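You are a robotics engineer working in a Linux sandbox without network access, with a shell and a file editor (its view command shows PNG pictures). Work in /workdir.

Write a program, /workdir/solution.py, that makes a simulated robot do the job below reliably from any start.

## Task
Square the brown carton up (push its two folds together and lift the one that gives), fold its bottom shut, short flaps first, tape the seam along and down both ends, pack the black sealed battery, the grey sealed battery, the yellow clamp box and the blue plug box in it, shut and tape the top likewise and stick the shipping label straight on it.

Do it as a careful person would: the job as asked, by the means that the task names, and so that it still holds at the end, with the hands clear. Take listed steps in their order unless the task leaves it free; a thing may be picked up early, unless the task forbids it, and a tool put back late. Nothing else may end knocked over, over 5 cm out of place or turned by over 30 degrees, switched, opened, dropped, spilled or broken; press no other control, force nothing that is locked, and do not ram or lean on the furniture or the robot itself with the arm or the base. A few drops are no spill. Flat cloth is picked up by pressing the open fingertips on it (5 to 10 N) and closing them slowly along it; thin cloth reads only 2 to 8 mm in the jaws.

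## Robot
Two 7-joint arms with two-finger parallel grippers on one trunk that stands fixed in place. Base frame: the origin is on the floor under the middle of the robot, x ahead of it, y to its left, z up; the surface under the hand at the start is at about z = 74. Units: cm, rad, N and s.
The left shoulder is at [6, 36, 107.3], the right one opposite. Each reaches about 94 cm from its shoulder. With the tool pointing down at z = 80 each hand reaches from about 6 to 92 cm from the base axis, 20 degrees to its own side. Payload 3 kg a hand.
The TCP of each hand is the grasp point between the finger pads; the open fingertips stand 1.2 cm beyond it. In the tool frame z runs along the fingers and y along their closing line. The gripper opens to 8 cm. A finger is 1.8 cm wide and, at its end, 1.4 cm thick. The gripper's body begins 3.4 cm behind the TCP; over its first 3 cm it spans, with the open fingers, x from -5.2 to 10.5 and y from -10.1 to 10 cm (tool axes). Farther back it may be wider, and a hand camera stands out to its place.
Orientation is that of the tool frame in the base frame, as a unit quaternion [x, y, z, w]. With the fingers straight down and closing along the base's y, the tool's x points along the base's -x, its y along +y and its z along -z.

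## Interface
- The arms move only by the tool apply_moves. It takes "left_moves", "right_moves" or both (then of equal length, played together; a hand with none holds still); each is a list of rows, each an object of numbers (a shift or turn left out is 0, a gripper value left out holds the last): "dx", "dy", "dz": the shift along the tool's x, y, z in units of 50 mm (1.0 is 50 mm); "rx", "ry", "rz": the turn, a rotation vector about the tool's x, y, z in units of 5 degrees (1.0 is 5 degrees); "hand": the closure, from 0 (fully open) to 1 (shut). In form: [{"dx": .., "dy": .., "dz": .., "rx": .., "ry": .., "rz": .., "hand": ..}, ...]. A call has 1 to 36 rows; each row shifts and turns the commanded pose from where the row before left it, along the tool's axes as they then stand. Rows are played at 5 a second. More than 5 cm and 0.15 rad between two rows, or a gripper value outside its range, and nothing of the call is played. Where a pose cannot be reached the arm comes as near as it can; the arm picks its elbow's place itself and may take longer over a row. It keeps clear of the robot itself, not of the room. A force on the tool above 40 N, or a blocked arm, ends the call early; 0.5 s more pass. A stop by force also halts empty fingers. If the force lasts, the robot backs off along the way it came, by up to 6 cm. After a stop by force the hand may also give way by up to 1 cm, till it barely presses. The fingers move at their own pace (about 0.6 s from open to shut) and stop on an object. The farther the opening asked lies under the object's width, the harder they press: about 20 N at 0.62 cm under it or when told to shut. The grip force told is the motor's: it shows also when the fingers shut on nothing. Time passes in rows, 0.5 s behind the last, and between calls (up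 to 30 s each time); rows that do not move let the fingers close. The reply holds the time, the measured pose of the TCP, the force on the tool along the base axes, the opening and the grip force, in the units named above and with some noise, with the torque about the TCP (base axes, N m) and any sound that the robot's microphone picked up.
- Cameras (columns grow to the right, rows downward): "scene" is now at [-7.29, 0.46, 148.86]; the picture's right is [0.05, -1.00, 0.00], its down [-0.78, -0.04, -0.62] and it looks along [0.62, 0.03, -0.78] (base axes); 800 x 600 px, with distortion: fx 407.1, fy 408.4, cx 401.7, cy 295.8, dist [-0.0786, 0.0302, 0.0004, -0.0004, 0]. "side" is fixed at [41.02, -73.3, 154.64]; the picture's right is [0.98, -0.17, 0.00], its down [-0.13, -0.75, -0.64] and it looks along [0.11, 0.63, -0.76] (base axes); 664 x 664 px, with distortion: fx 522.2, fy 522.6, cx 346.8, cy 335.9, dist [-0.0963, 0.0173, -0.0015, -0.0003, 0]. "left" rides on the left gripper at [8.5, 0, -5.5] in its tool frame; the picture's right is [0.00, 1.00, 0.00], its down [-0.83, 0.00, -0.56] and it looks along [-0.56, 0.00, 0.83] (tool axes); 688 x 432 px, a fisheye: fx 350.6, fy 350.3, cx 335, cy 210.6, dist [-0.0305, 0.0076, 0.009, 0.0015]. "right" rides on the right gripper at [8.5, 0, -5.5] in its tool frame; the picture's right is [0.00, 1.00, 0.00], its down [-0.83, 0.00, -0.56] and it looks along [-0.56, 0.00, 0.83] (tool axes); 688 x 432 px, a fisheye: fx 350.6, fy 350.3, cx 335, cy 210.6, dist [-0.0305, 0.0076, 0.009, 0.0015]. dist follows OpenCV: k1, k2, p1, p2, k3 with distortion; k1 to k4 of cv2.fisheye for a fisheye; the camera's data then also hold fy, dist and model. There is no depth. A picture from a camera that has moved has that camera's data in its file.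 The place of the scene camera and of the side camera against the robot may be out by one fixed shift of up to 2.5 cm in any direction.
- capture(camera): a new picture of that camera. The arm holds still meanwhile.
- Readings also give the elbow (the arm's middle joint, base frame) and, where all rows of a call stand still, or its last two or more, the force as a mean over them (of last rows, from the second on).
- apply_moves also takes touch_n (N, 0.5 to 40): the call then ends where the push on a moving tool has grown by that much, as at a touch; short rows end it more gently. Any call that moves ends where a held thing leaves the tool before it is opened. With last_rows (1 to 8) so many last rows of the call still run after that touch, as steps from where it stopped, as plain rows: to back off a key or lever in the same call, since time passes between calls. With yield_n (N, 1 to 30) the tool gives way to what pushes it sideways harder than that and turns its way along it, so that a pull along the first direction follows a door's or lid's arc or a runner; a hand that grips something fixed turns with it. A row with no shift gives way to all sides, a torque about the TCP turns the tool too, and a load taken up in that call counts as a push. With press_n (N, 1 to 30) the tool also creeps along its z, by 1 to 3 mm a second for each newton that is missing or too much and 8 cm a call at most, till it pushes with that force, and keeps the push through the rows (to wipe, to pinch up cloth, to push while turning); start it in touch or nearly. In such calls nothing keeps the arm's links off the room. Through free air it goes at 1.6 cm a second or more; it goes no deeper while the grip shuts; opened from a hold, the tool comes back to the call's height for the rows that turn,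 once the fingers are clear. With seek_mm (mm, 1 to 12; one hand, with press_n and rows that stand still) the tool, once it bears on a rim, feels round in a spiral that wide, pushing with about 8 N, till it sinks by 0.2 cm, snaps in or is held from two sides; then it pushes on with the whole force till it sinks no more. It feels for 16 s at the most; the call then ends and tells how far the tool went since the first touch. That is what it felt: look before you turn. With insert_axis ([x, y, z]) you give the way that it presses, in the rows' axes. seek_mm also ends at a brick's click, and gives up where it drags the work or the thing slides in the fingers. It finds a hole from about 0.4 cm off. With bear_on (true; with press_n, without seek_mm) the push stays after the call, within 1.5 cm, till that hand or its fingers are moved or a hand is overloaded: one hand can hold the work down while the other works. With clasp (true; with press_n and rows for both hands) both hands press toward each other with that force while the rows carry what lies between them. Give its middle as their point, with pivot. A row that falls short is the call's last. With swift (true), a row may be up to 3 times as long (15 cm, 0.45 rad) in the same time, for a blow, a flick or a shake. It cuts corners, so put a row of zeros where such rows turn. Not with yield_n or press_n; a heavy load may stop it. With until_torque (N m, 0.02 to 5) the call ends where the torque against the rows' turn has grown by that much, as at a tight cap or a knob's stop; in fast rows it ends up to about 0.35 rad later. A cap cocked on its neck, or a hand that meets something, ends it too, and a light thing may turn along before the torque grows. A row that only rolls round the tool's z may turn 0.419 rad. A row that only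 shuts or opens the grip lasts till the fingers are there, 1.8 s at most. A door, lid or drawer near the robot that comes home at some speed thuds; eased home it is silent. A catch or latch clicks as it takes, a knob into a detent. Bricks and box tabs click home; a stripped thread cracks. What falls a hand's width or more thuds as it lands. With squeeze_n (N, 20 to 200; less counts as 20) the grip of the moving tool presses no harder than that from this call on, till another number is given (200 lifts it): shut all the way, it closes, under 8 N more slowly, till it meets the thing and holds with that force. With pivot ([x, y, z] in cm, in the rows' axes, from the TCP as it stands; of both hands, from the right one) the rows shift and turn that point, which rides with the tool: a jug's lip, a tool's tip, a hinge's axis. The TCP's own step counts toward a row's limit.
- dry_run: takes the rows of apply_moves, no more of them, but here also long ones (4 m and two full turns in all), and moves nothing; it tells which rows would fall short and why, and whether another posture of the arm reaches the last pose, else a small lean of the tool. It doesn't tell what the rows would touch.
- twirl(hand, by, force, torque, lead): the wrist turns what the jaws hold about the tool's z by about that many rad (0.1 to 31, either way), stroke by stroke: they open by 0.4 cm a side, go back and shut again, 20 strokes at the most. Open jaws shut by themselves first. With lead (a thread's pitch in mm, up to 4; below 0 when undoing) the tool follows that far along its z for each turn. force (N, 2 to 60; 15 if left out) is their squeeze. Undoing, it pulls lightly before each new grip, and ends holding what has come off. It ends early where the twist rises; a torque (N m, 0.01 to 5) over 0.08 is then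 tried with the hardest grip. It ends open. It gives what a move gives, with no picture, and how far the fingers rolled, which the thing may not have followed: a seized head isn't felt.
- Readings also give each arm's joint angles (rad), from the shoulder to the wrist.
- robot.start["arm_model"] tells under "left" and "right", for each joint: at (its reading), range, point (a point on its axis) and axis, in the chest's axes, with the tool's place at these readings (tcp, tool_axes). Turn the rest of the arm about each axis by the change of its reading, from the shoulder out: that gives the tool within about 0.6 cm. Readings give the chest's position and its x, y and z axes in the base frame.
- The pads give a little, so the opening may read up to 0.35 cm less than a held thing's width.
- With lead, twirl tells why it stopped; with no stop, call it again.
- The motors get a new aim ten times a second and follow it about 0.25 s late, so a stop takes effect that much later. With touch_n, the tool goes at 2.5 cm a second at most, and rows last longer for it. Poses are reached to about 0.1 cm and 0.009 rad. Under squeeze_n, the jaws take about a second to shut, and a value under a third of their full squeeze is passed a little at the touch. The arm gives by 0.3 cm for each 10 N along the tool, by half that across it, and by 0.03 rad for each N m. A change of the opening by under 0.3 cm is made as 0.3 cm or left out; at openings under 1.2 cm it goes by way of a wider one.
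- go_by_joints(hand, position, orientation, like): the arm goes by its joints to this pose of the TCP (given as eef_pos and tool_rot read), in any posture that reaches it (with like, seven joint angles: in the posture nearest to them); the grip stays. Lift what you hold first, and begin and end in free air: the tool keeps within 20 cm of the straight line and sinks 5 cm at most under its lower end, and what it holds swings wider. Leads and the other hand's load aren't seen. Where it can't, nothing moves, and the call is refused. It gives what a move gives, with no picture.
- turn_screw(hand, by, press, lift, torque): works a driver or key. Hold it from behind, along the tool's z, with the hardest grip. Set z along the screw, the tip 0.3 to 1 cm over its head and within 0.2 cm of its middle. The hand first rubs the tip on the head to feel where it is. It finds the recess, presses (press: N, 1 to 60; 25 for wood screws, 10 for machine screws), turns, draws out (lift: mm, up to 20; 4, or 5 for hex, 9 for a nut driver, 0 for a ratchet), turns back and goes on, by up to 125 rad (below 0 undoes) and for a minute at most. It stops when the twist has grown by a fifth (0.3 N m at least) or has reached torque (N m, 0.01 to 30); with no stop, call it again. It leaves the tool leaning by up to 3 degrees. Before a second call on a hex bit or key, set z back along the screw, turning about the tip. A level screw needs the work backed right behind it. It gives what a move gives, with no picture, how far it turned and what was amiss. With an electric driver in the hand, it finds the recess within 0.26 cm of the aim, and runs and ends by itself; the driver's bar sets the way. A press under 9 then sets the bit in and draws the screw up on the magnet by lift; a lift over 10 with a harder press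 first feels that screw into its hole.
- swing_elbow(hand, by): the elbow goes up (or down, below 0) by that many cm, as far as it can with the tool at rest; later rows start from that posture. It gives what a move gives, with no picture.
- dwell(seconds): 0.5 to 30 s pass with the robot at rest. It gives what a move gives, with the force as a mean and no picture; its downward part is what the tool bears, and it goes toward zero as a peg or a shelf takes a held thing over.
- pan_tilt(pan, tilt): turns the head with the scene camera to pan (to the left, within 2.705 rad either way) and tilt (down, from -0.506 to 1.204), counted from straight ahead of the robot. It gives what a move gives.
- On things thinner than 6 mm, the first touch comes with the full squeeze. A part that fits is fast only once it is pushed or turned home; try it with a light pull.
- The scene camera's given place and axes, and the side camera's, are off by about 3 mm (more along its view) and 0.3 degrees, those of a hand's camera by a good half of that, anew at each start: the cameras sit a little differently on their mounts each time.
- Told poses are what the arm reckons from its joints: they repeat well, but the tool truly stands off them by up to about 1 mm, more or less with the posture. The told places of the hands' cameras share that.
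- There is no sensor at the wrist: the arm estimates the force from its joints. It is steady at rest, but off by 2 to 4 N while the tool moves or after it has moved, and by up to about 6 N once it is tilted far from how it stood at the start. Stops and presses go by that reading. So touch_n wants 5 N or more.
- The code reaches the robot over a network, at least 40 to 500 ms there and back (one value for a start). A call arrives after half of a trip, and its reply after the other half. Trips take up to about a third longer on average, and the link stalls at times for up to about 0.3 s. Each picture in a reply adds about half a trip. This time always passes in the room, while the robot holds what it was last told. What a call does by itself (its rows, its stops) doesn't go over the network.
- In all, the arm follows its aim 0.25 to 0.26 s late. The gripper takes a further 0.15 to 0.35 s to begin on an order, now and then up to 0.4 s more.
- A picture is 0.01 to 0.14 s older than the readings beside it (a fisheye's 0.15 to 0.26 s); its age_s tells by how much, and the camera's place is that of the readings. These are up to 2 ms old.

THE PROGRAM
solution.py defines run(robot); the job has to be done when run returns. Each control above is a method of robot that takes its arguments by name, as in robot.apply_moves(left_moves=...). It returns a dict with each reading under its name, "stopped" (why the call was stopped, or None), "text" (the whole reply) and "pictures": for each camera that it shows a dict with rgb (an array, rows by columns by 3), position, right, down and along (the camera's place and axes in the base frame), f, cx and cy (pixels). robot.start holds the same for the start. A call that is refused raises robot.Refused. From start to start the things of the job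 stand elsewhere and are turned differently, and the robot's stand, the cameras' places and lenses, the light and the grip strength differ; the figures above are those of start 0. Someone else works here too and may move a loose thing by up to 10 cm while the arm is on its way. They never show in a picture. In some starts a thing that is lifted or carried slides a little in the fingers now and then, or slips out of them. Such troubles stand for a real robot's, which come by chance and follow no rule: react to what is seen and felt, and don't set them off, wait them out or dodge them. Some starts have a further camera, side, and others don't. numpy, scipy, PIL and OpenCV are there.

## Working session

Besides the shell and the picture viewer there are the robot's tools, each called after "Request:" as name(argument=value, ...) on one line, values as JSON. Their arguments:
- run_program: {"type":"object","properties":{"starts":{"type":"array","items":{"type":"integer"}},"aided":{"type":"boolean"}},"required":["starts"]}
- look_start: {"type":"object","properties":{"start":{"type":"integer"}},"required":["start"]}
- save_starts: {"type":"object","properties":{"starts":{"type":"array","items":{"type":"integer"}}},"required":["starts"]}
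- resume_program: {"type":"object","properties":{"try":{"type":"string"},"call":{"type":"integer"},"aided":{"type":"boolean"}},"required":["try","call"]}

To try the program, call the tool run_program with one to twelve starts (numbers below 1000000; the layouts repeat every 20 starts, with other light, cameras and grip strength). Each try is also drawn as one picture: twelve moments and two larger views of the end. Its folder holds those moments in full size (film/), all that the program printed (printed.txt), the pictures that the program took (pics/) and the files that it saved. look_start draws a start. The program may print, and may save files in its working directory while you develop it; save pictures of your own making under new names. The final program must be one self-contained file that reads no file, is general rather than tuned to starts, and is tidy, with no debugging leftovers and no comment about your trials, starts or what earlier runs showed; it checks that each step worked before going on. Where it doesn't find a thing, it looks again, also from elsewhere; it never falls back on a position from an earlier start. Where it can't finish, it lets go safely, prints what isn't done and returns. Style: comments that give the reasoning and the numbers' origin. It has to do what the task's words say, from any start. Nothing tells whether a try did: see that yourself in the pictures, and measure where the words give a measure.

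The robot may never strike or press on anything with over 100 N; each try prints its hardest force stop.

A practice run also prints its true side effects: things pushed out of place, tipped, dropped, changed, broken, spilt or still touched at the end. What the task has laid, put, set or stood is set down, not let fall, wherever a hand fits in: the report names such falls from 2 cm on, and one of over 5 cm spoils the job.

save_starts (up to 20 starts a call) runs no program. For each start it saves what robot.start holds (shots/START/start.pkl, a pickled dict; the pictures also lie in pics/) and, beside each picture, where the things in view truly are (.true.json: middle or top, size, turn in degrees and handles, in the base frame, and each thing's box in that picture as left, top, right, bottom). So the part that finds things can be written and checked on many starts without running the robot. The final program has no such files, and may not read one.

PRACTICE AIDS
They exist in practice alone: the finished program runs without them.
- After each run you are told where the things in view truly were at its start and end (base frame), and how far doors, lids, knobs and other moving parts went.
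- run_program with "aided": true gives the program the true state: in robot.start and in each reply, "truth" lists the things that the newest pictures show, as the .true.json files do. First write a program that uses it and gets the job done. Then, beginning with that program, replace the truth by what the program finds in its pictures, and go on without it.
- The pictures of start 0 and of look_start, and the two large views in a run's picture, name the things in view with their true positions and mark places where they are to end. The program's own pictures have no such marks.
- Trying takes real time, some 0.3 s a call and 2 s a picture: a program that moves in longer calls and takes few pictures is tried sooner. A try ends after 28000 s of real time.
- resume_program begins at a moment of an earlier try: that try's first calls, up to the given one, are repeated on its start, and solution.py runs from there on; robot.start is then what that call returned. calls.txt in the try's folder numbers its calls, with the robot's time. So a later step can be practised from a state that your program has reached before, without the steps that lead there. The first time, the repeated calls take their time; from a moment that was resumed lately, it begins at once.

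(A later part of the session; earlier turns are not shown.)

```bash
cd /workdir && cat p1_core.py
```

```text
"""Erects a flat carton, packs it, tapes it shut and labels it, with two arms.

Lengths are in cm, forces in N and angles in degrees unless said otherwise. A pose is a pair
(position, rotation matrix) of a hand's TCP in the base frame. The sizes of the carton, the
goods, the tape gun and the label are those of the things themselves; where they stand is taken
from pictures alone.
"""
import contextlib
import itertools
import math
import re

import cv2
import numpy as np
from scipy import fft, ndimage
from scipy.spatial.transform import Rotation

X, Y, Z = np.eye(3)
HANDS = ('left', 'right')
SIDE = {'left': 1, 'right': -1}
TABLE = 74.0                        # height of the table's top
OPEN = 8.0                          # widest opening of the jaws


class Trouble(Exception):
    """A step did not come out as it should."""


# ------------------------------------------------------------------------------ geometry

def V(*values):
    return np.array(values, float)


def sin(deg):
    return math.sin(math.radians(deg))


def cos(deg):
    return math.cos(math.radians(deg))


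def unit(v):
    return np.asarray(v, float) / np.linalg.norm(v)


def wrap(deg, period=360.0):
    return (deg + period / 2) % period - period / 2


def heading(deg):
    return V(cos(deg), sin(deg), 0)


def bearing(v):
    return math.degrees(math.atan2(v[1], v[0]))


def rot(axis, deg):
    return Rotation.from_rotvec(unit(axis) * math.radians(deg)).as_matrix()


def angle_between(a, b):
    return math.degrees(Rotation.from_matrix(a.T @ b).magnitude())


def frame(z, x):
    """The axes whose z is `z` and whose x lies as near to `x` as it can."""
    z = unit(z)
    x = unit(x - z * (x @ z))
    return np.column_stack([x, np.cross(z, x), z])


def slant(toward, deg):
    """The direction that leaves the straight way down by `deg` toward a level direction."""
    return toward * sin(deg) - Z * cos(deg)


DOWN = frame(-Z, -X)
# The middle of the fingertips' end and its two corners, in the tool's axes.
TIP, TIP_FORE, TIP_AFT = V(0, 0, 1.2), V(0.9, 0, 1.2), V(-0.9, 0, 1.2)


def put(point, axes, part):
    """The pose that brings `part` of the hand to `point`."""
    return point - axes @ part, axes


def shifted(pose, by):
    return pose[0] + by, pose[1]


def backed(pose, by):
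    return shifted(pose, -by * pose[1][:, 2])


def rolled(hand, deg):
    """Fingers down, and the camera turned outward from the robot's side by `deg`.

    The last joint allows about -90 to 190.
    """
    return frame(-Z, heading(180 - SIDE[hand] * deg))


def swing_and_roll(hand, axes):
    """Splits an orientation into its slant (a rotation vector) and its outward roll."""
    about = np.cross(-Z, axes[:, 2])
    swing = about / (np.linalg.norm(about) + 1e-9) * math.acos(np.clip(-axes[2, 2], -1, 1))
    x = Rotation.from_rotvec(-swing).apply(axes[:, 0].copy())
    return swing, 60 + wrap(SIDE[hand] * (180 - bearing(x)) - 60)


def way_over(hand, start, goal, height):
    """Up to that height over the table, across and down; the wrist rolls the way it can."""
    up, over = (V(p[0], p[1], max(p[2], TABLE + height)) for p in (start[0], goal[0]))
    (swing, roll), (swing_to, roll_to) = (swing_and_roll(hand, pose[1]) for pose in (start, goal))
    halfway = Rotation.from_rotvec((swing + swing_to) / 2).as_matrix() @ rolled(hand, (roll + roll_to) / 2)
    return [(up, start[1]), ((up + over) / 2, halfway), (over, goal[1]), goal]


class Place:
    """A frame that stands on the table; calling it turns a pose in that frame into a base pose.

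    With side -1 its points are mirrored in y, as those of a thing that lies on its other side.
    """

    def __init__(self, x, y, yaw, side=1):
        self.x, self.y, self.yaw, self.side = x, y, yaw, side
        self.origin, self.axes = V(x, y, TABLE), rot(Z, yaw) * (1, side, 1)

    def __call__(self, point, axes, part=V(0, 0, 0)):
        return put(self.point(point), rot(Z, self.yaw) @ axes, part)

    def point(self, local):
        return self.origin + np.asarray(local, float) @ self.axes.T

    def local(self, point):
        return (np.asarray(point, float) - self.origin) @ self.axes

    def apart(self, other):
        return math.hypot(self.x - other.x, self.y - other.y)

    def __repr__(self):
        return '(%.1f, %.1f, %.1f deg)' % (self.x, self.y, self.yaw)


# ------------------------------------------------------------------------------ moving

class Arms:
    """Turns poses into the relative rows of apply_moves, and keeps the newest readings."""

    def __init__(self, robot):
        self.robot = robot
        self.now = dict(robot.start)
        self.aim = {hand: self.pose(hand) for hand in HANDS}
        self.heard = ''

    def pose(self, hand):
        return (V(*self.now[hand + '_eef_pos']),
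                Rotation.from_quat(self.now[hand + '_tool_rot']).as_matrix())

    def force(self, hand):
        return V(*self.now[hand + '_force'])

    def torque(self, hand):
        return V(*self.now[hand + '_wrist_torque'])

    def gap(self, hand):
        return self.now[hand + '_finger_gap']

    def take(self, reply):
        self.now.update(reply)
        self.heard += ' ' + str(reply.get('heard') or '')
        return reply

    def listen(self):
        """What the microphone has picked up since this was last asked."""
        heard, self.heard = self.heard, ''
        return heard

    def settle(self, *hands):
        """After a stop or a press the robot goes on from where the hand is, not from its aim.

        A turn of under 1.5 degrees is only the wrist's give, and the robot's own aim has none.
        """
        for hand in hands:
            (position, axes), aimed = self.pose(hand), self.aim[hand][1]
            self.aim[hand] = position, aimed if angle_between(axes, aimed) < 1.5 else axes

    @staticmethod
    def rows(start, path):
        (p, axes), rows = start, []
        for q, turned, gap in path:
            shift = axes.T @ (q - p) / 5.0
            turn = np.degrees(Rotation.from_matrix(axes.T @ turned).as_rotvec()) / 5.0
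            row = dict(zip(('dx', 'dy', 'dz', 'rx', 'ry', 'rz'), map(float, [*shift, *turn])))
            if gap is not None:
                row['hand'] = float(np.clip(1 - gap / OPEN, 0, 1))
            rows.append(row)
            p, axes = q, turned
        return rows

    def paths(self, ways, step, turn, gap):
        """Cuts the ways into rows of at most `step` cm and `turn` degrees, the hands in time."""
        last = {hand: self.aim[hand] for hand in ways}
        paths = {hand: [] for hand in ways}
        for k in range(max(map(len, ways.values()))):
            goals = {hand: way[min(k, len(way) - 1)] for hand, way in ways.items()}
            count = max(max(1, math.ceil(np.linalg.norm(goal[0] - last[hand][0]) / step),
                            math.ceil(angle_between(goal[1], last[hand][1]) / turn))
                        for hand, goal in goals.items())
            for hand, goal in goals.items():
                p, axes = last[hand]
                about = Rotation.from_matrix(axes.T @ goal[1]).as_rotvec()
                for part in np.arange(1, count + 1) / count:
                    paths[hand].append((p + (goal[0] - p) * part,
                                        axes @ Rotation.from_rotvec(about * part).as_matrix(),
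                                        goal[2] if len(goal) > 2 else gap))
                last[hand] = goal[:2]
        return paths

    def go(self, left=None, right=None, step=4.5, turn=8.0, gap=None, may_stop=False, **options):
        """Moves one hand or both through poses (each may carry an opening as a third entry).

        Returns whether it stopped early, if that is allowed or asked for with touch_n.
        """
        ways = {hand: way if isinstance(way, list) else [way]
                for hand, way in zip(HANDS, (left, right)) if way is not None}
        paths, feeling = self.paths(ways, step, turn, gap), 'touch_n' in options
        done, jolts = 0, 0 if may_stop or feeling or step > 2 else 2
        while done < max(map(len, paths.values())):
            parts = {hand: path[done:done + 36] for hand, path in paths.items()}
            moves = {hand + '_moves': self.rows(self.aim[hand], part) for hand, part in parts.items()}
            reply = self.take(self.robot.apply_moves(**moves, **options))
            stopped = reply.get('stopped') or ''
            short = ''.join(str(value) for key, value in reply.items() if 'out of reach' in key)
            # A call that feels its way also ends at a row that falls short.
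            row = re.search(r'row (\d+)', stopped or short * feeling)
            played = int(row[1]) if row else 36
            self.aim.update({hand: part[:played][-1][:2] for hand, part in parts.items()})
            on_track = all(map(self.near_aim, ways))
            if stopped or short or 'press_n' in options:
                self.settle(*ways)
            if 'limit' in stopped and on_track and jolts:
                # A force that didn't last long enough to make the robot back off was only a jolt.
                done, jolts = done + played - 1, jolts - 1
            elif stopped or short and not on_track:
                if may_stop or stopped and feeling:
                    return True
                raise Trouble(stopped or 'a pose is out of reach')
            else:
                done += played
        return False

    def near_aim(self, hand):
        """The robot keeps a wide margin round itself; a fingertip's width less serves as well."""
        (position, axes), aim = self.pose(hand), self.aim[hand]
        return np.linalg.norm(position - aim[0]) < 1.4 and angle_between(axes, aim[1]) < 5

    def one(self, hand, way, **options):
        return self.go(**{hand: way}, **options)

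    def travel(self, height, gap=None, may_stop=False, **goals):
        self.go(**{hand: way_over(hand, self.aim[hand], goal, height) for hand, goal in goals.items()},
                gap=gap, may_stop=may_stop)
        self.settle(*goals)

    def unwind(self, hand, pose):
        """Takes the pose with the elbow up: long moves leave the joints wound toward their stops."""
        like = V(0, -0.6, 0, 2.55, 0, 1.2, -0.8)
        if np.abs(V(*self.now[hand + '_joint angles']) - like).max() > 0.6:
            self.take(self.robot.go_by_joints(hand=hand, position=pose[0].tolist(), like=like.tolist(),
                                              orientation=Rotation.from_matrix(pose[1]).as_quat().tolist()))
            self.aim[hand] = pose
            self.settle(hand)

    def reaches(self, hand, way):
        rows = self.rows(self.aim[hand], [(*pose, None) for pose in way])
        return not any('fall short' in key for key in self.robot.dry_run(**{hand + '_moves': rows}))

    def jaws(self, gap, *hands, **options):
        self.take(self.robot.apply_moves(**{hand + '_moves': [dict(hand=float(1 - gap / OPEN))]
                                            for hand in hands}, **options))

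    def bear(self, hand, newtons, rows=5):
        """Presses along the fingers and keeps the push while the other hand works."""
        self.one(hand, [self.aim[hand]] * rows, press_n=newtons, bear_on=True)

    def wait(self, seconds):
        self.take(self.robot.dwell(seconds=seconds))
```

```bash
cd /workdir && cat p2_vision.py
```

```text
# ------------------------------------------------------------------------------ pictures

CAMERA_AT = V(8.5, 0, -5.5)         # a hand's camera and its line of sight, in the tool's axes
CAMERA_ALONG = V(-0.5625, 0, 0.8268)


def look_pose(eye, target, back):
    """The pose from which a hand's camera at `eye` looks at `target`, the tool's x toward `back`."""
    axes = frame(target - eye, back) @ frame(CAMERA_ALONG, X).T
    return put(eye, axes, CAMERA_AT)


def ramp(value, zero, one):
    return np.clip((value - zero) / (one - zero), 0, 1)


def sample(image, uv):
    uv = np.asarray(uv, np.float32)
    return cv2.remap(image, uv[..., 0], uv[..., 1], cv2.INTER_LINEAR)


class View:
    """A picture with its camera. Colours are logarithms of ratios to the table's light grey,
    which takes out the camera's exposure and colour cast."""

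    def __init__(self, data, shift=V(0, 0, 0), hand=None):
        self.eye = V(*data['position']) + shift
        self.axes = np.array([data['right'], data['down'], data['along']], float)
        self.focal = V(data['f'], data.get('fy', data['f']))
        self.middle = V(data['cx'], data['cy'])
        self.fisheye = data.get('model') == 'fisheye'
        self.dist = V(*data.get('dist', [0] * 5))
        rgb = cv2.GaussianBlur(np.asarray(data['rgb'], np.float32), (0, 0), 0.8)
        self.size = rgb.shape[1::-1]
        grid = np.dstack(np.meshgrid(np.arange(1.5, self.size[0], 4), np.arange(1.5, self.size[1], 4)))
        rays = self.rays(grid).reshape(*grid.shape[:2], 3)
        seen = self.past_fingers(rays, *hand) if hand else np.ones(grid.shape[:2], bool)
        seen &= sample(rgb, grid).max(2) > 6            # a fisheye's corners are black
        self.seen = cv2.resize(seen.astype(np.float32), self.size)
        log = np.log(rgb + 4)                           # the 4 keeps dark pixels from running wild
        log -= self.table_colour(sample(log, grid), rays, seen)
        self.rgb = np.exp(log)
        self.light = log.mean(2)
        self.red, self.yellow = log[..., 0] - log[..., 1], log[..., 1] - log[..., 2]
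        self.maps = {}

    def project(self, points):
        c = (np.asarray(points, float) - self.eye) @ self.axes.T
        k = self.dist
        if self.fisheye:
            r = np.hypot(c[..., 0], c[..., 1]) + 1e-9
            t = np.minimum(np.arctan2(r, c[..., 2]), 1.5)
            xy = c[..., :2] * (t * (1 + k[0] * t**2 + k[1] * t**4 + k[2] * t**6 + k[3] * t**8) / r)[..., None]
        else:
            x, y = np.moveaxis(np.clip(c[..., :2] / np.maximum(c[..., 2:], 1e-3), -1.6, 1.6), -1, 0)
            r2 = x * x + y * y
            gain = 1 + k[0] * r2 + k[1] * r2**2 + k[4] * r2**3
            xy = np.stack([x * gain + 2 * k[2] * x * y + k[3] * (r2 + 2 * x * x),
                           y * gain + k[2] * (r2 + 2 * y * y) + 2 * k[3] * x * y], -1)
        return xy * self.focal + self.middle

    def rays(self, uv):
        lens = np.array([[self.focal[0], 0, self.middle[0]], [0, self.focal[1], self.middle[1]], [0, 0, 1]])
        undo = cv2.fisheye.undistortPoints if self.fisheye else cv2.undistortPoints
        flat = undo(np.asarray(uv, float).reshape(-1, 1, 2), lens, self.dist).reshape(-1, 2)
        return np.c_[flat, np.ones(len(flat))] @ self.axes

    @staticmethod
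    def past_fingers(rays, axes, gap):
        """Which rays miss the hand's own fingers, whose near faces lie at x = 0.9 (1.3 with a margin)."""
        d = rays @ axes
        far = (1.3 - CAMERA_AT[0]) / np.minimum(d[..., 0], -1e-6)
        y, z = far * d[..., 1], CAMERA_AT[2] + far * d[..., 2]
        return (z > 1.7) | ((z > -1.8) & (np.abs(y) < 0.75 * (gap / 2 - 0.5)))

    def table_colour(self, log, rays, seen):
        """The colour of the lighter half of the nearly grey pixels where the table should be."""
        spot = self.eye + rays * ((TABLE - self.eye[2]) / np.minimum(rays[..., 2:], -1e-6))
        grey = seen & (np.abs(np.diff(log, axis=2) + 0.04).max(2) < 0.14)
        there = grey & (np.abs(spot[..., 0] - 65) < 30) & (np.abs(spot[..., 1]) < 52)
        pixels = log[there if there.sum() > 200 else grey if grey.sum() > 50 else seen]
        return np.median(pixels[pixels.mean(1) >= np.median(pixels.mean(1))], axis=0)

    def darkness(self):
        """How much darker than the table each pixel is, soft shadows left out.

        Things end at sharp edges and shadows fade slowly (under 1.2 % a pixel), so the picture is
        summed up again from its steep slopes alone: Poisson's equation, solved by a cosine transform.
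        """
        steep = ramp(np.hypot(*np.gradient(cv2.GaussianBlur(self.light, (0, 0), 1.2))), 0.008, 0.016)
        sources = waves = 0
        for axis, count in enumerate(steep.shape):
            slope = np.diff(self.light, axis=axis) * np.maximum(np.delete(steep, 0, axis), np.delete(steep, -1, axis))
            sources = sources + np.diff(slope, axis=axis, prepend=0, append=0)
            waves = waves + np.expand_dims(2 * np.cos(np.pi * np.arange(count) / count) - 2, 1 - axis)
        waves[0, 0] = np.inf                            # the mean is free
        flat = fft.idctn(fft.dctn(sources) / waves).astype(np.float32)
        small, light, red, yellow = (cv2.resize(m, None, fx=0.125, fy=0.125, interpolation=cv2.INTER_AREA)
                                     for m in (flat, self.light, self.red, self.yellow))
        bare = (np.abs(red) < 0.05) & (np.abs(yellow) < 0.04) & (light > -0.6) & (light < 0.2)
        for _ in range(3):
            weight = bare.astype(np.float32) + 1e-4
            level = cv2.GaussianBlur(np.where(bare, small, small - light) * weight, (0, 0), 4) / cv2.GaussianBlur(weight, (0, 0), 4)
            bare &= small > level - 0.08
        return cv2.resize(level, self.size) - flat

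    def colour(self, kind):
        """Two maps from 0 to 1: how much a pixel is of that colour, and one that drops at its edge.

        Against the table (red over green, green over blue) card reads (0.2, 0.3), tape
        (0.4, 0.6), the yellow box (0.2, 1.0), the blue one (-0.4, -0.6) and the gun (0.7, 0);
        in brightness the grey battery reads -0.3 to -0.8 and the black one -0.8 to -1.5.
        """
        if kind not in self.maps:
            red, yellow = self.red, self.yellow
            warm, off_brown = 0.55 * red + 0.83 * yellow, np.abs(0.83 * red - 0.55 * yellow)
            grey = np.maximum(ramp(np.hypot(red, yellow + 0.06), 0.26, 0.16), ramp(red - np.abs(yellow), 0.2, 0.4))
            edge = None
            if kind == 'brown':
                area = ramp(warm, 0.10, 0.26) * ramp(off_brown, 0.30, 0.18)
            elif kind == 'yellow':
                area = ramp(yellow - red, 0.25, 0.55)
            elif kind == 'blue':
                area = ramp(-red - yellow, 0.2, 0.5)
            elif kind == 'red':
                area = ramp(red - np.abs(yellow), 0.15, 0.42)
            elif kind == 'cream':
                area = ramp(yellow, 0.0, 0.035) * ramp(self.light, -1.3, -0.9)
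            elif kind == 'white':
                area = ramp(self.light, -0.9, -0.2) * ramp(np.abs(warm), 0.28, 0.12)
            else:
                dark = self.darkness()
                if kind == 'black':
                    area, edge = grey * ramp(dark, 0.55, 0.85), grey * ramp(dark, 0, 0.75)
                else:
                    area, edge = grey * ramp(dark, 0.10, 0.24) * ramp(dark, 1.2, 0.9), grey * ramp(dark, 0, 0.4)
            self.maps[kind] = area.astype(np.float32), (area if edge is None else edge).astype(np.float32)
        return self.maps[kind]

    def share(self, kind, points):
        """The part of these points that shows the colour; nan where they can't be seen."""
        uv = self.project(np.reshape(points, (1, -1, 3)))
        seen = sample(self.seen, uv) > 0.9
        return float(sample(self.colour(kind)[0], uv)[seen].mean()) if seen.mean() > 0.3 else math.nan


# ------------------------------------------------------------------------------ fitting shapes
# A shape is an array of flat four-sided faces. It is first slid over the coloured area of the
# pictures, then its outline is drawn onto their edges.

def face(corner, a, b):
    return [corner, corner + a, corner + a + b, corner + b]


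def block(low, high):
    low, high = V(*low), V(*high)
    sides = np.diag(high - low)
    return np.array([face(start, sign * sides[k - 1], sign * sides[k - 2])
                     for k in range(3) for start, sign in ((low, 1), (high, -1))])


def disc(middle, radius):
    rim = [middle + radius * heading(a) for a in range(0, 360, 15)]
    return np.array([[rim[k], rim[k + 1], rim[-k - 2], rim[-k - 1]] for k in range(11)])


def overlap(views, kind, faces):
    """The area (cm2) that the shape covers in the right colour, less that in a wrong one."""
    t = np.arange(3)[:, None] / 3
    rims = (faces[:, :, None] * (1 - t) + np.roll(faces, -1, 1)[:, :, None] * t).reshape(len(faces), -1, 3)
    total = 0.0
    for view in views:
        uv = view.project(rims)
        low = np.clip(uv.min((0, 1)), 0, view.size).astype(int)
        high = np.clip(uv.max((0, 1)) + 2, 0, view.size).astype(int)
        if (high - low).min() < 2:
            continue
        mask = np.zeros((high - low)[::-1], np.uint8)
        for rim in np.round((uv - low) * 8).astype(np.int32):
            cv2.fillPoly(mask, [rim], 1, shift=3)
        if ('vote', kind) not in view.maps:
            view.maps['vote', kind] = (2 * view.colour(kind)[0] - 1) * view.seen
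        votes = view.maps['vote', kind][low[1]:high[1], low[0]:high[0]]
        pixel = np.linalg.norm(faces.mean((0, 1)) - view.eye) / view.focal[0]
        total += cv2.mean(votes, mask)[0] * cv2.countNonZero(mask) * pixel**2
    return total


def climb(worth, start, steps, halvings=3):
    """Pattern search for the greatest worth."""
    best, steps = V(*start), V(*steps)
    most = worth(best)
    for _ in range(halvings + 1):
        for _ in range(12):
            before = most
            for change in np.diag(steps)[steps > 0]:
                for trial in (best + change, best - change):
                    value = worth(trial)
                    if value > most:
                        best, most = trial, value
                        break
            if most == before:
                break
        steps = steps / 2
    return best, most


def outline(view, faces, spacing=5.0):
    """Points on the shape's silhouette: face, corner, part of the edge, and outward normal in the picture."""
    ends = np.roll(faces, -1, 1)
    counts = np.clip(np.linalg.norm(view.project(ends) - view.project(faces), axis=2) / spacing, 1, 40).astype(int)
    which, corner = np.divmod(np.repeat(np.arange(counts.size), counts.ravel()), 4)
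    part = np.concatenate([(np.arange(n) + 0.5) / n for n in counts.ravel()])[:, None]
    along = ends[which, corner] - faces[which, corner]
    points = faces[which, corner] + part * along
    sight = points - view.eye
    across = np.cross(along, sight)
    across *= (np.linalg.norm(sight, axis=1) / view.focal[0] / (np.linalg.norm(across, axis=1) + 1e-9))[:, None]
    fences = np.cross(faces - view.eye, ends - view.eye).reshape(-1, 3)

    def covered(rays):
        side = (rays @ fences.T).reshape(len(rays), -1, 4)
        return ((side > 0).all(2) | (side < 0).all(2)).any(1)

    ahead, behind = covered(sight + 0.7 * across), covered(sight - 0.7 * across)
    uv = view.project(points)
    tangent = view.project(points + 0.01 * along) - uv
    normal = tangent[:, ::-1] * (1, -1) / (np.linalg.norm(tangent, axis=1, keepdims=True) + 1e-9)
    outward = view.project(points + across * np.where(behind, 1, -1)[:, None]) - uv
    normal *= np.sign((normal * outward).sum(1))[:, None]
    keep = (ahead != behind) & (sample(view.seen, uv[None])[0] > 0.99)
    return which[keep], corner[keep], part[keep], normal[keep]


def on_edges(faces, which, corner, part):
    return faces[which, corner] * (1 - part) + faces[which, (corner + 1) % 4] * part


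def find_edges(view, kind, uv, normal, reach):
    """How far along each normal (px) the colour ends at a sharp edge; nan where it doesn't."""
    offsets = np.arange(-reach - 3, reach + 3.1, 0.5)
    line = uv[:, None] + normal[:, None] * offsets[:, None]
    rgb, inside = sample(view.rgb, line), sample(view.colour(kind)[1], line)
    sharp = np.linalg.norm(rgb[:, 7:-3] - rgb[:, 3:-7], axis=2) / (np.linalg.norm(rgb[:, 5:-5], axis=2) + 0.5)
    drop = inside[:, :-10] - inside[:, 10:]
    offsets = offsets[5:-5]
    good = (drop > (0.15 if kind in ('grey', 'black') else 0.35)) & (sample(view.seen, line)[:, 5:-5] > 0.99)
    rows = np.arange(len(uv))
    best = (sharp * drop * good * np.exp(-(offsets / (1.5 * reach))**2))[:, 1:-1].argmax(1) + 1
    before, peak, after = (np.linalg.norm(rgb[rows, best + k + 7] - rgb[rows, best + k + 3], axis=1) for k in (-1, 0, 1))
    fine = np.clip((after - before) / np.maximum(4 * peak - 2 * before - 2 * after, 1e-6), -1.5, 1.5)
    return np.where(good[rows, best] & (sharp[rows, best] > 0.035), offsets[best] + 0.5 * fine, np.nan)


def refine(views, kind, shape, start, spread, reaches=(1.2, 0.8, 0.5, 0.35)):
    """Least squares on the outline. `spread` tells how far each number may be off its start.

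    Returns the numbers, and the part of the outline that lies on an edge within 0.3 cm.
    """
    start, spread = V(*start), V(*spread)
    best, support = start.copy(), 0.0
    for reach in reaches:
        faces, marks = shape(best), []
        for view in views:
            *where, normal = outline(view, faces)
            if len(normal):
                pixel = np.linalg.norm(faces.mean((0, 1)) - view.eye) / view.focal[0]
                uv = view.project(on_edges(faces, *where))
                found = find_edges(view, kind, uv, normal, int(np.clip(reach / pixel, 3, 30)))
                marks.append((view, where, normal, (uv * normal).sum(1) + found, pixel))
        if not marks:
            return start, 0.0

        def misses(numbers):
            moved = shape(numbers)
            return np.concatenate([((view.project(on_edges(moved, *where)) * normal).sum(1) - edge) * pixel
                                   for view, where, normal, edge, pixel in marks])

        miss = misses(best)
        hit = ~np.isnan(miss)
        slope = np.column_stack([(misses(best + 0.01 * change) - miss)[hit] * 100 for change in np.diag(spread)])
        step = np.zeros(len(best))
        for scale in (reach, reach / 2, reach / 3):
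            # Neighbouring points share their errors, so each counts as if it were 0.4 cm off.
            weight = 1 / (1 + ((miss[hit] + slope @ step) / scale)**2)**2 / 0.4**2
            step = np.linalg.solve(slope.T @ (slope * weight[:, None]) + np.eye(len(best)),
                                   -slope.T @ (weight * miss[hit]) - (best - start) / spread)
        best = best + step * spread
        support = float((np.abs(miss[hit] + slope @ step) < 0.3).sum() / max(len(miss), 12))
    return best, support


def standing(faces):
    """A rigid shape as a function of x, y and yaw."""
    return lambda numbers: Place(*numbers[:3]).point(faces)


def match(views, kind, faces, starts, steps=(1.6, 1.6, 16)):
    """The best place of a rigid shape near these starts, and how well it fits there (0 to 1)."""
    shape = standing(faces)
    rough = max((climb(lambda p: overlap(views, kind, shape(p)), start, steps, 2) for start in starts),
                key=lambda found: found[1])[0]
    numbers, support = refine(views, kind, shape, rough, (2, 2, 15))
    inner = faces.mean((0, 1)) + 0.7 * (faces - faces.mean((0, 1)))
    filled = [view.share(kind, Place(*numbers).point([inner, (inner + inner.mean(1, keepdims=True)) / 2]))
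              for view in views]
    filled = [value for value in filled if not math.isnan(value)]
    return Place(*numbers), support * min(1.0, np.mean(filled) / 0.7) if filled else 0.0


# A plan of the table in cells of 0.5 cm: rows along x, columns along y.
PLAN_X, PLAN_Y = np.arange(10, 125, 0.5), np.arange(-100, 100, 0.5)
PLAN = np.dstack(np.meshgrid(PLAN_X, PLAN_Y, indexing='ij'))


def plan_of(view, image):
    return sample(image * view.seen, view.project(np.dstack([PLAN, np.full(PLAN.shape[:2], TABLE)])))


def spots(view, kind, height, blur, within, count):
    """The places where the colour is densest, taken to lie at that height over the table."""
    dense = cv2.GaussianBlur(plan_of(view, view.colour(kind)[0]) * within, (0, 0), 2 * blur)
    found = []
    while len(found) < count and dense.max() > 0.2:
        spot = PLAN[np.unravel_index(dense.argmax(), dense.shape)]
        found.append(spot + (view.eye[:2] - spot) * height / (view.eye[2] - TABLE))
        dense[np.linalg.norm(PLAN - spot, axis=2) < 4 * blur] = 0
    return found


# ------------------------------------------------------------------------------ the things

# Colour, length, width and height of the goods.
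GOODS = {'yellow clamp box': ('yellow', 8.5, 5.0, 4.0), 'blue plug box': ('blue', 8.0, 4.5, 4.5),
         'black sealed battery': ('black', 9.7, 4.3, 5.2), 'grey sealed battery': ('grey', 9.7, 2.5, 5.2)}
TERMINALS = 0.6                     # they stand out of a battery's top by this much

# The carton: half its length and width to the middle of the board, the board and a flap's width.
LONG, SHORT, BOARD, FLAP = 12.17, 8.68, 0.35, 8.6
# The height of the short flaps' creases when it stands on its open top flaps, and on its shut bottom.
ON_FLAPS, ON_BOTTOM = 18.3, 9.95
# Flat or as a tube its frame lies in the middle of the long wall that is on the table, with x
# toward the fold that has to be lifted. The upper layer's slots lie one short wall from the other fold.
FLAT = block((-11.9, -13.7, 0), (29.1, 13.7, 0.9))
SLOT = 2 * SHORT - LONG

# The red parts of the lying tape gun: the handle and the roll's hub. On its other side a plate hides some of both.
HUB = V(3.62, 1.02, 5.55)
GUN = {1: np.concatenate([block((-15.2, -2.8, 1.4), (-2.3, -0.85, 4.4)), disc(HUB, 3.75)]),
       -1: np.concatenate([block((-15.2, -2.8, 1.4), (-4, -0.85, 4.4)), np.maximum(disc(HUB, 3.75)[1:], (-9, 1.9, 0))])}
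# The label lies on its feeder, x pointing away from its free end.
LABEL_HIGH = 7.5
LABEL = np.array([face(V(-5.7, -3.8, 0), 11.4 * X, 7.6 * Y)])
# The face of the instruction card leans back from its foot.
LEAFLET = np.array([face(V(0, -21, 0), 42 * Y, V(15.7, 0, 26.5))])
FEEDER = block((-3.0, -5.9, 0), (8.3, 5.9, LABEL_HIGH))


def tube(numbers):
    """The carton lying with open ends: x, y, yaw and the angle of its short walls."""
    angle = np.clip(numbers[3], 0, 140)
    rise = 2 * (SHORT + BOARD / 2) * V(cos(angle), 0, sin(angle))
    near, along, deep = V(-LONG - BOARD / 2, -13.55, 0), (2 * LONG + BOARD) * X, 27.1 * Y
    return Place(*numbers[:3]).point([face(near, along, deep), face(near + rise, along, deep),
                                      face(near, rise, deep), face(near + along, rise, deep)])


def carton(numbers, crease):
    """The standing carton: x, y, yaw, its skew, and how far the flaps at +y, -y, +x and -x are folded in."""
    a, b = LONG + BOARD / 2, SHORT + BOARD / 2
    faces = [face(V(-a, -b, 0), 2 * a * X, 2 * b * Y)]
    for (out, along, far, half, high), fold in zip(((Y, X, b, a, crease + BOARD), (-Y, X, b, a, crease + BOARD),
                                                    (X, Y, a, b, crease), (-X, Y, a, b, crease)), numbers[4:]):
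        faces.append(face(far * out - half * along, 2 * half * along, high * Z))
        half -= 0.4
        faces.append(face((far - 0.1) * out - half * along + high * Z, 2 * half * along,
                          FLAP * (Z * cos(fold) - out * sin(fold))))
    faces = np.array(faces)
    faces[..., 0] += faces[..., 1] * sin(numbers[3])
    return Place(*numbers[:3]).point(faces)


class Item:
    """One of the goods as it lies: `size` is along its place's x, along its y, and upward."""

    def __init__(self, name, place, size):
        self.name, self.place, self.size = name, place, size

    def faces(self):
        return self.place.point(item_faces(self.size))


def item_faces(size):
    return block((-size[0] / 2, -size[1] / 2, 0), (size[0] / 2, size[1] / 2, size[2]))


def see_item(views, name, starts):
    """Tries the three faces it may lie on; the one it is meant to stand on wins a near tie."""
    kind, long, wide, high = GOODS[name]
    best, best_fit = None, 0.0
    for size, doubt in (((long, wide, high), 0), ((long, high, wide), 0.08), ((max(wide, high), min(wide, high), long), 0.12)):
        place, fit = match(views, kind, item_faces(size), starts)
        if fit - doubt > best_fit:
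            best, best_fit = Item(name, place, size), fit - doubt
        if best_fit > 0.9:
            break
    return best, best_fit


def search_item(view, name, within):
    found = [see_item([view], name, [(*spot, yaw) for yaw in (0, 60, 120)])
             for spot in spots(view, GOODS[name][0], 2.5, 1.5, within, 3)]
    return max(found + [(None, 0.0)], key=lambda pair: pair[1])


def search_flat(view, within):
    """The flat carton, turned the way its dark slots tell."""
    middle = FLAT.mean((0, 1))
    spot = spots(view, 'brown', 0.9, 7, within, 1)
    if not spot:
        return None, 0.0
    place, fit = match([view], 'brown', FLAT - middle * X, [(*spot[0], yaw) for yaw in (0, 60, 120)], (3, 3, 16))
    ways = [Place(*(place.origin - middle[0] * heading(yaw))[:2], wrap(yaw)) for yaw in (place.yaw, place.yaw + 180)]

    def slot_depth(way):
        lines = [[(SLOT + du, v, 1.3) for v in (-12, -10, -8, -6, 6, 8, 10, 12)] for du in np.arange(-2, 2.1, 0.2)]
        light = sample(view.light, view.project(way.point(lines))).mean(1)
        return np.median(light) - light.min()

    return max(ways, key=slot_depth), fit


def see_gun_at(view, near):
    """The round hub fits whichever way the gun is turned, so the fit counts only as far as the handle shows.

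    With the plate on top, a third of the outline is the plate's and not quite where the shape has it.
    """
    place, fit = match([view], 'red', GUN[near.side] * (1, near.side, 1), [(near.x, near.y, near.yaw)])
    fit *= 1 if near.side > 0 else 1.5
    place = Place(place.x, place.y, place.yaw, near.side)
    return place, fit * np.nan_to_num(view.share('red', place.point([(x, -1.83, 4) for x in np.arange(-14.5, -5, 0.5)])))


def search_gun(view, within):
    """Each red spot may be the hub of a gun that lies rightly, or the handle or the hub of one that doesn't."""
    def worth(place):
        return overlap([view], 'red', place.point(GUN[place.side]))

    found = []
    for spot in spots(view, 'red', 5, 2, within, 2):
        for side, part in ((1, HUB), (-1, V(-9.6, -1.83, 0)), (-1, HUB + 2.2 * Y)):
            starts = [Place(*(spot - Place(0, 0, yaw, side).point(part)[:2]), yaw, side) for yaw in range(-180, 180, 6)]
            found.append(see_gun_at(view, max(starts, key=worth)))
    return max(found, key=lambda pair: worth(pair[0])) if found else (None, 0.0)


def see_label(views, starts):
    """The label on its feeder: a white patch in a dark block."""
    def worth(numbers):
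        place = Place(*numbers)
        return overlap(views, 'black', place.point(FEEDER)) - 2 * overlap(views, 'black', place.point(LABEL + LABEL_HIGH * Z))

    rough = max((climb(worth, start, (2, 2, 12)) for start in starts), key=lambda found: found[1])[0]
    numbers, support = refine(views, 'white', standing(LABEL + LABEL_HIGH * Z), rough, (2, 2, 15))
    return Place(*numbers), support


def search_label(view, within):
    found = [see_label([view], [(spot[0] + dx, spot[1], yaw) for dx in (-3, 2) for yaw in (-25, 0, 25)])
             for spot in spots(view, 'black', 5, 4, within, 3)]
    return max(found + [(None, 0.0)], key=lambda pair: pair[1])


def table_edges(view):
    """The rectangle (front, back, right, left) that holds the most light grey and the least else."""
    bare = (np.abs(view.red) < 0.09) & (np.abs(view.yellow) < 0.09) & (view.light > -0.42)
    votes = plan_of(view, bare.astype(np.float32)) - 0.45
    rows, columns = slice(None), slice(*np.searchsorted(PLAN_Y, (-55, 55)))

    def best_run(values):
        sums = np.r_[0, np.cumsum(values)]
        end = int((sums - np.minimum.accumulate(sums)).argmax())
        return slice(int(sums[:end + 1].argmin()), end)

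    for _ in range(2):
        rows = best_run((votes[:, columns] - 0.1).sum(1))
        columns = best_run(votes[rows].sum(0))
    if rows.stop - rows.start < 80 or columns.stop - columns.start < 160:
        return None
    return PLAN_X[rows.start], PLAN_X[rows.stop - 1], PLAN_Y[columns.start], PLAN_Y[columns.stop - 1]


def on_table(edges, margin=0.0):
    front, back, right, left = edges
    return ((PLAN[..., 0] > front + margin) & (PLAN[..., 0] < back - margin)
            & (PLAN[..., 1] > right + margin) & (PLAN[..., 1] < left - margin))


def hidden_by(view, faces, margin):
    """The cells of the plan that this shape hides from the view."""
    points = faces.reshape(-1, 3)
    shadow = view.eye + (points - view.eye) * ((TABLE - view.eye[2]) / (points[:, 2:] - view.eye[2]))
    return footprint(shadow, margin)


def footprint(points, margin=0.0):
    """The cells of the plan within `margin` of the points' convex hull."""
    cells = (np.reshape(points, (-1, 3))[:, 1::-1] - (PLAN_Y[0], PLAN_X[0])) * 2
    mask = np.ones(PLAN.shape[:2], np.uint8)
    cv2.fillConvexPoly(mask, cv2.convexHull(np.round(cells).astype(np.int32)), 0)
    return cv2.distanceTransform(mask, cv2.DIST_L2, 5) <= 2 * margin


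def search_leaflet(view, edges):
    """The instruction card stands at the back of the table, cream against the table and the wall."""
    shape = standing(LEAFLET)
    starts = [(x, y, 0) for x in np.arange(55, edges[1] - 10, 8) for y in np.arange(edges[2] + 20, edges[3] - 19, 10)]
    starts.sort(key=lambda start: -overlap([view], 'cream', shape(start)))
    return match([view], 'cream', LEAFLET, starts[:3], (4, 4, 8))
```

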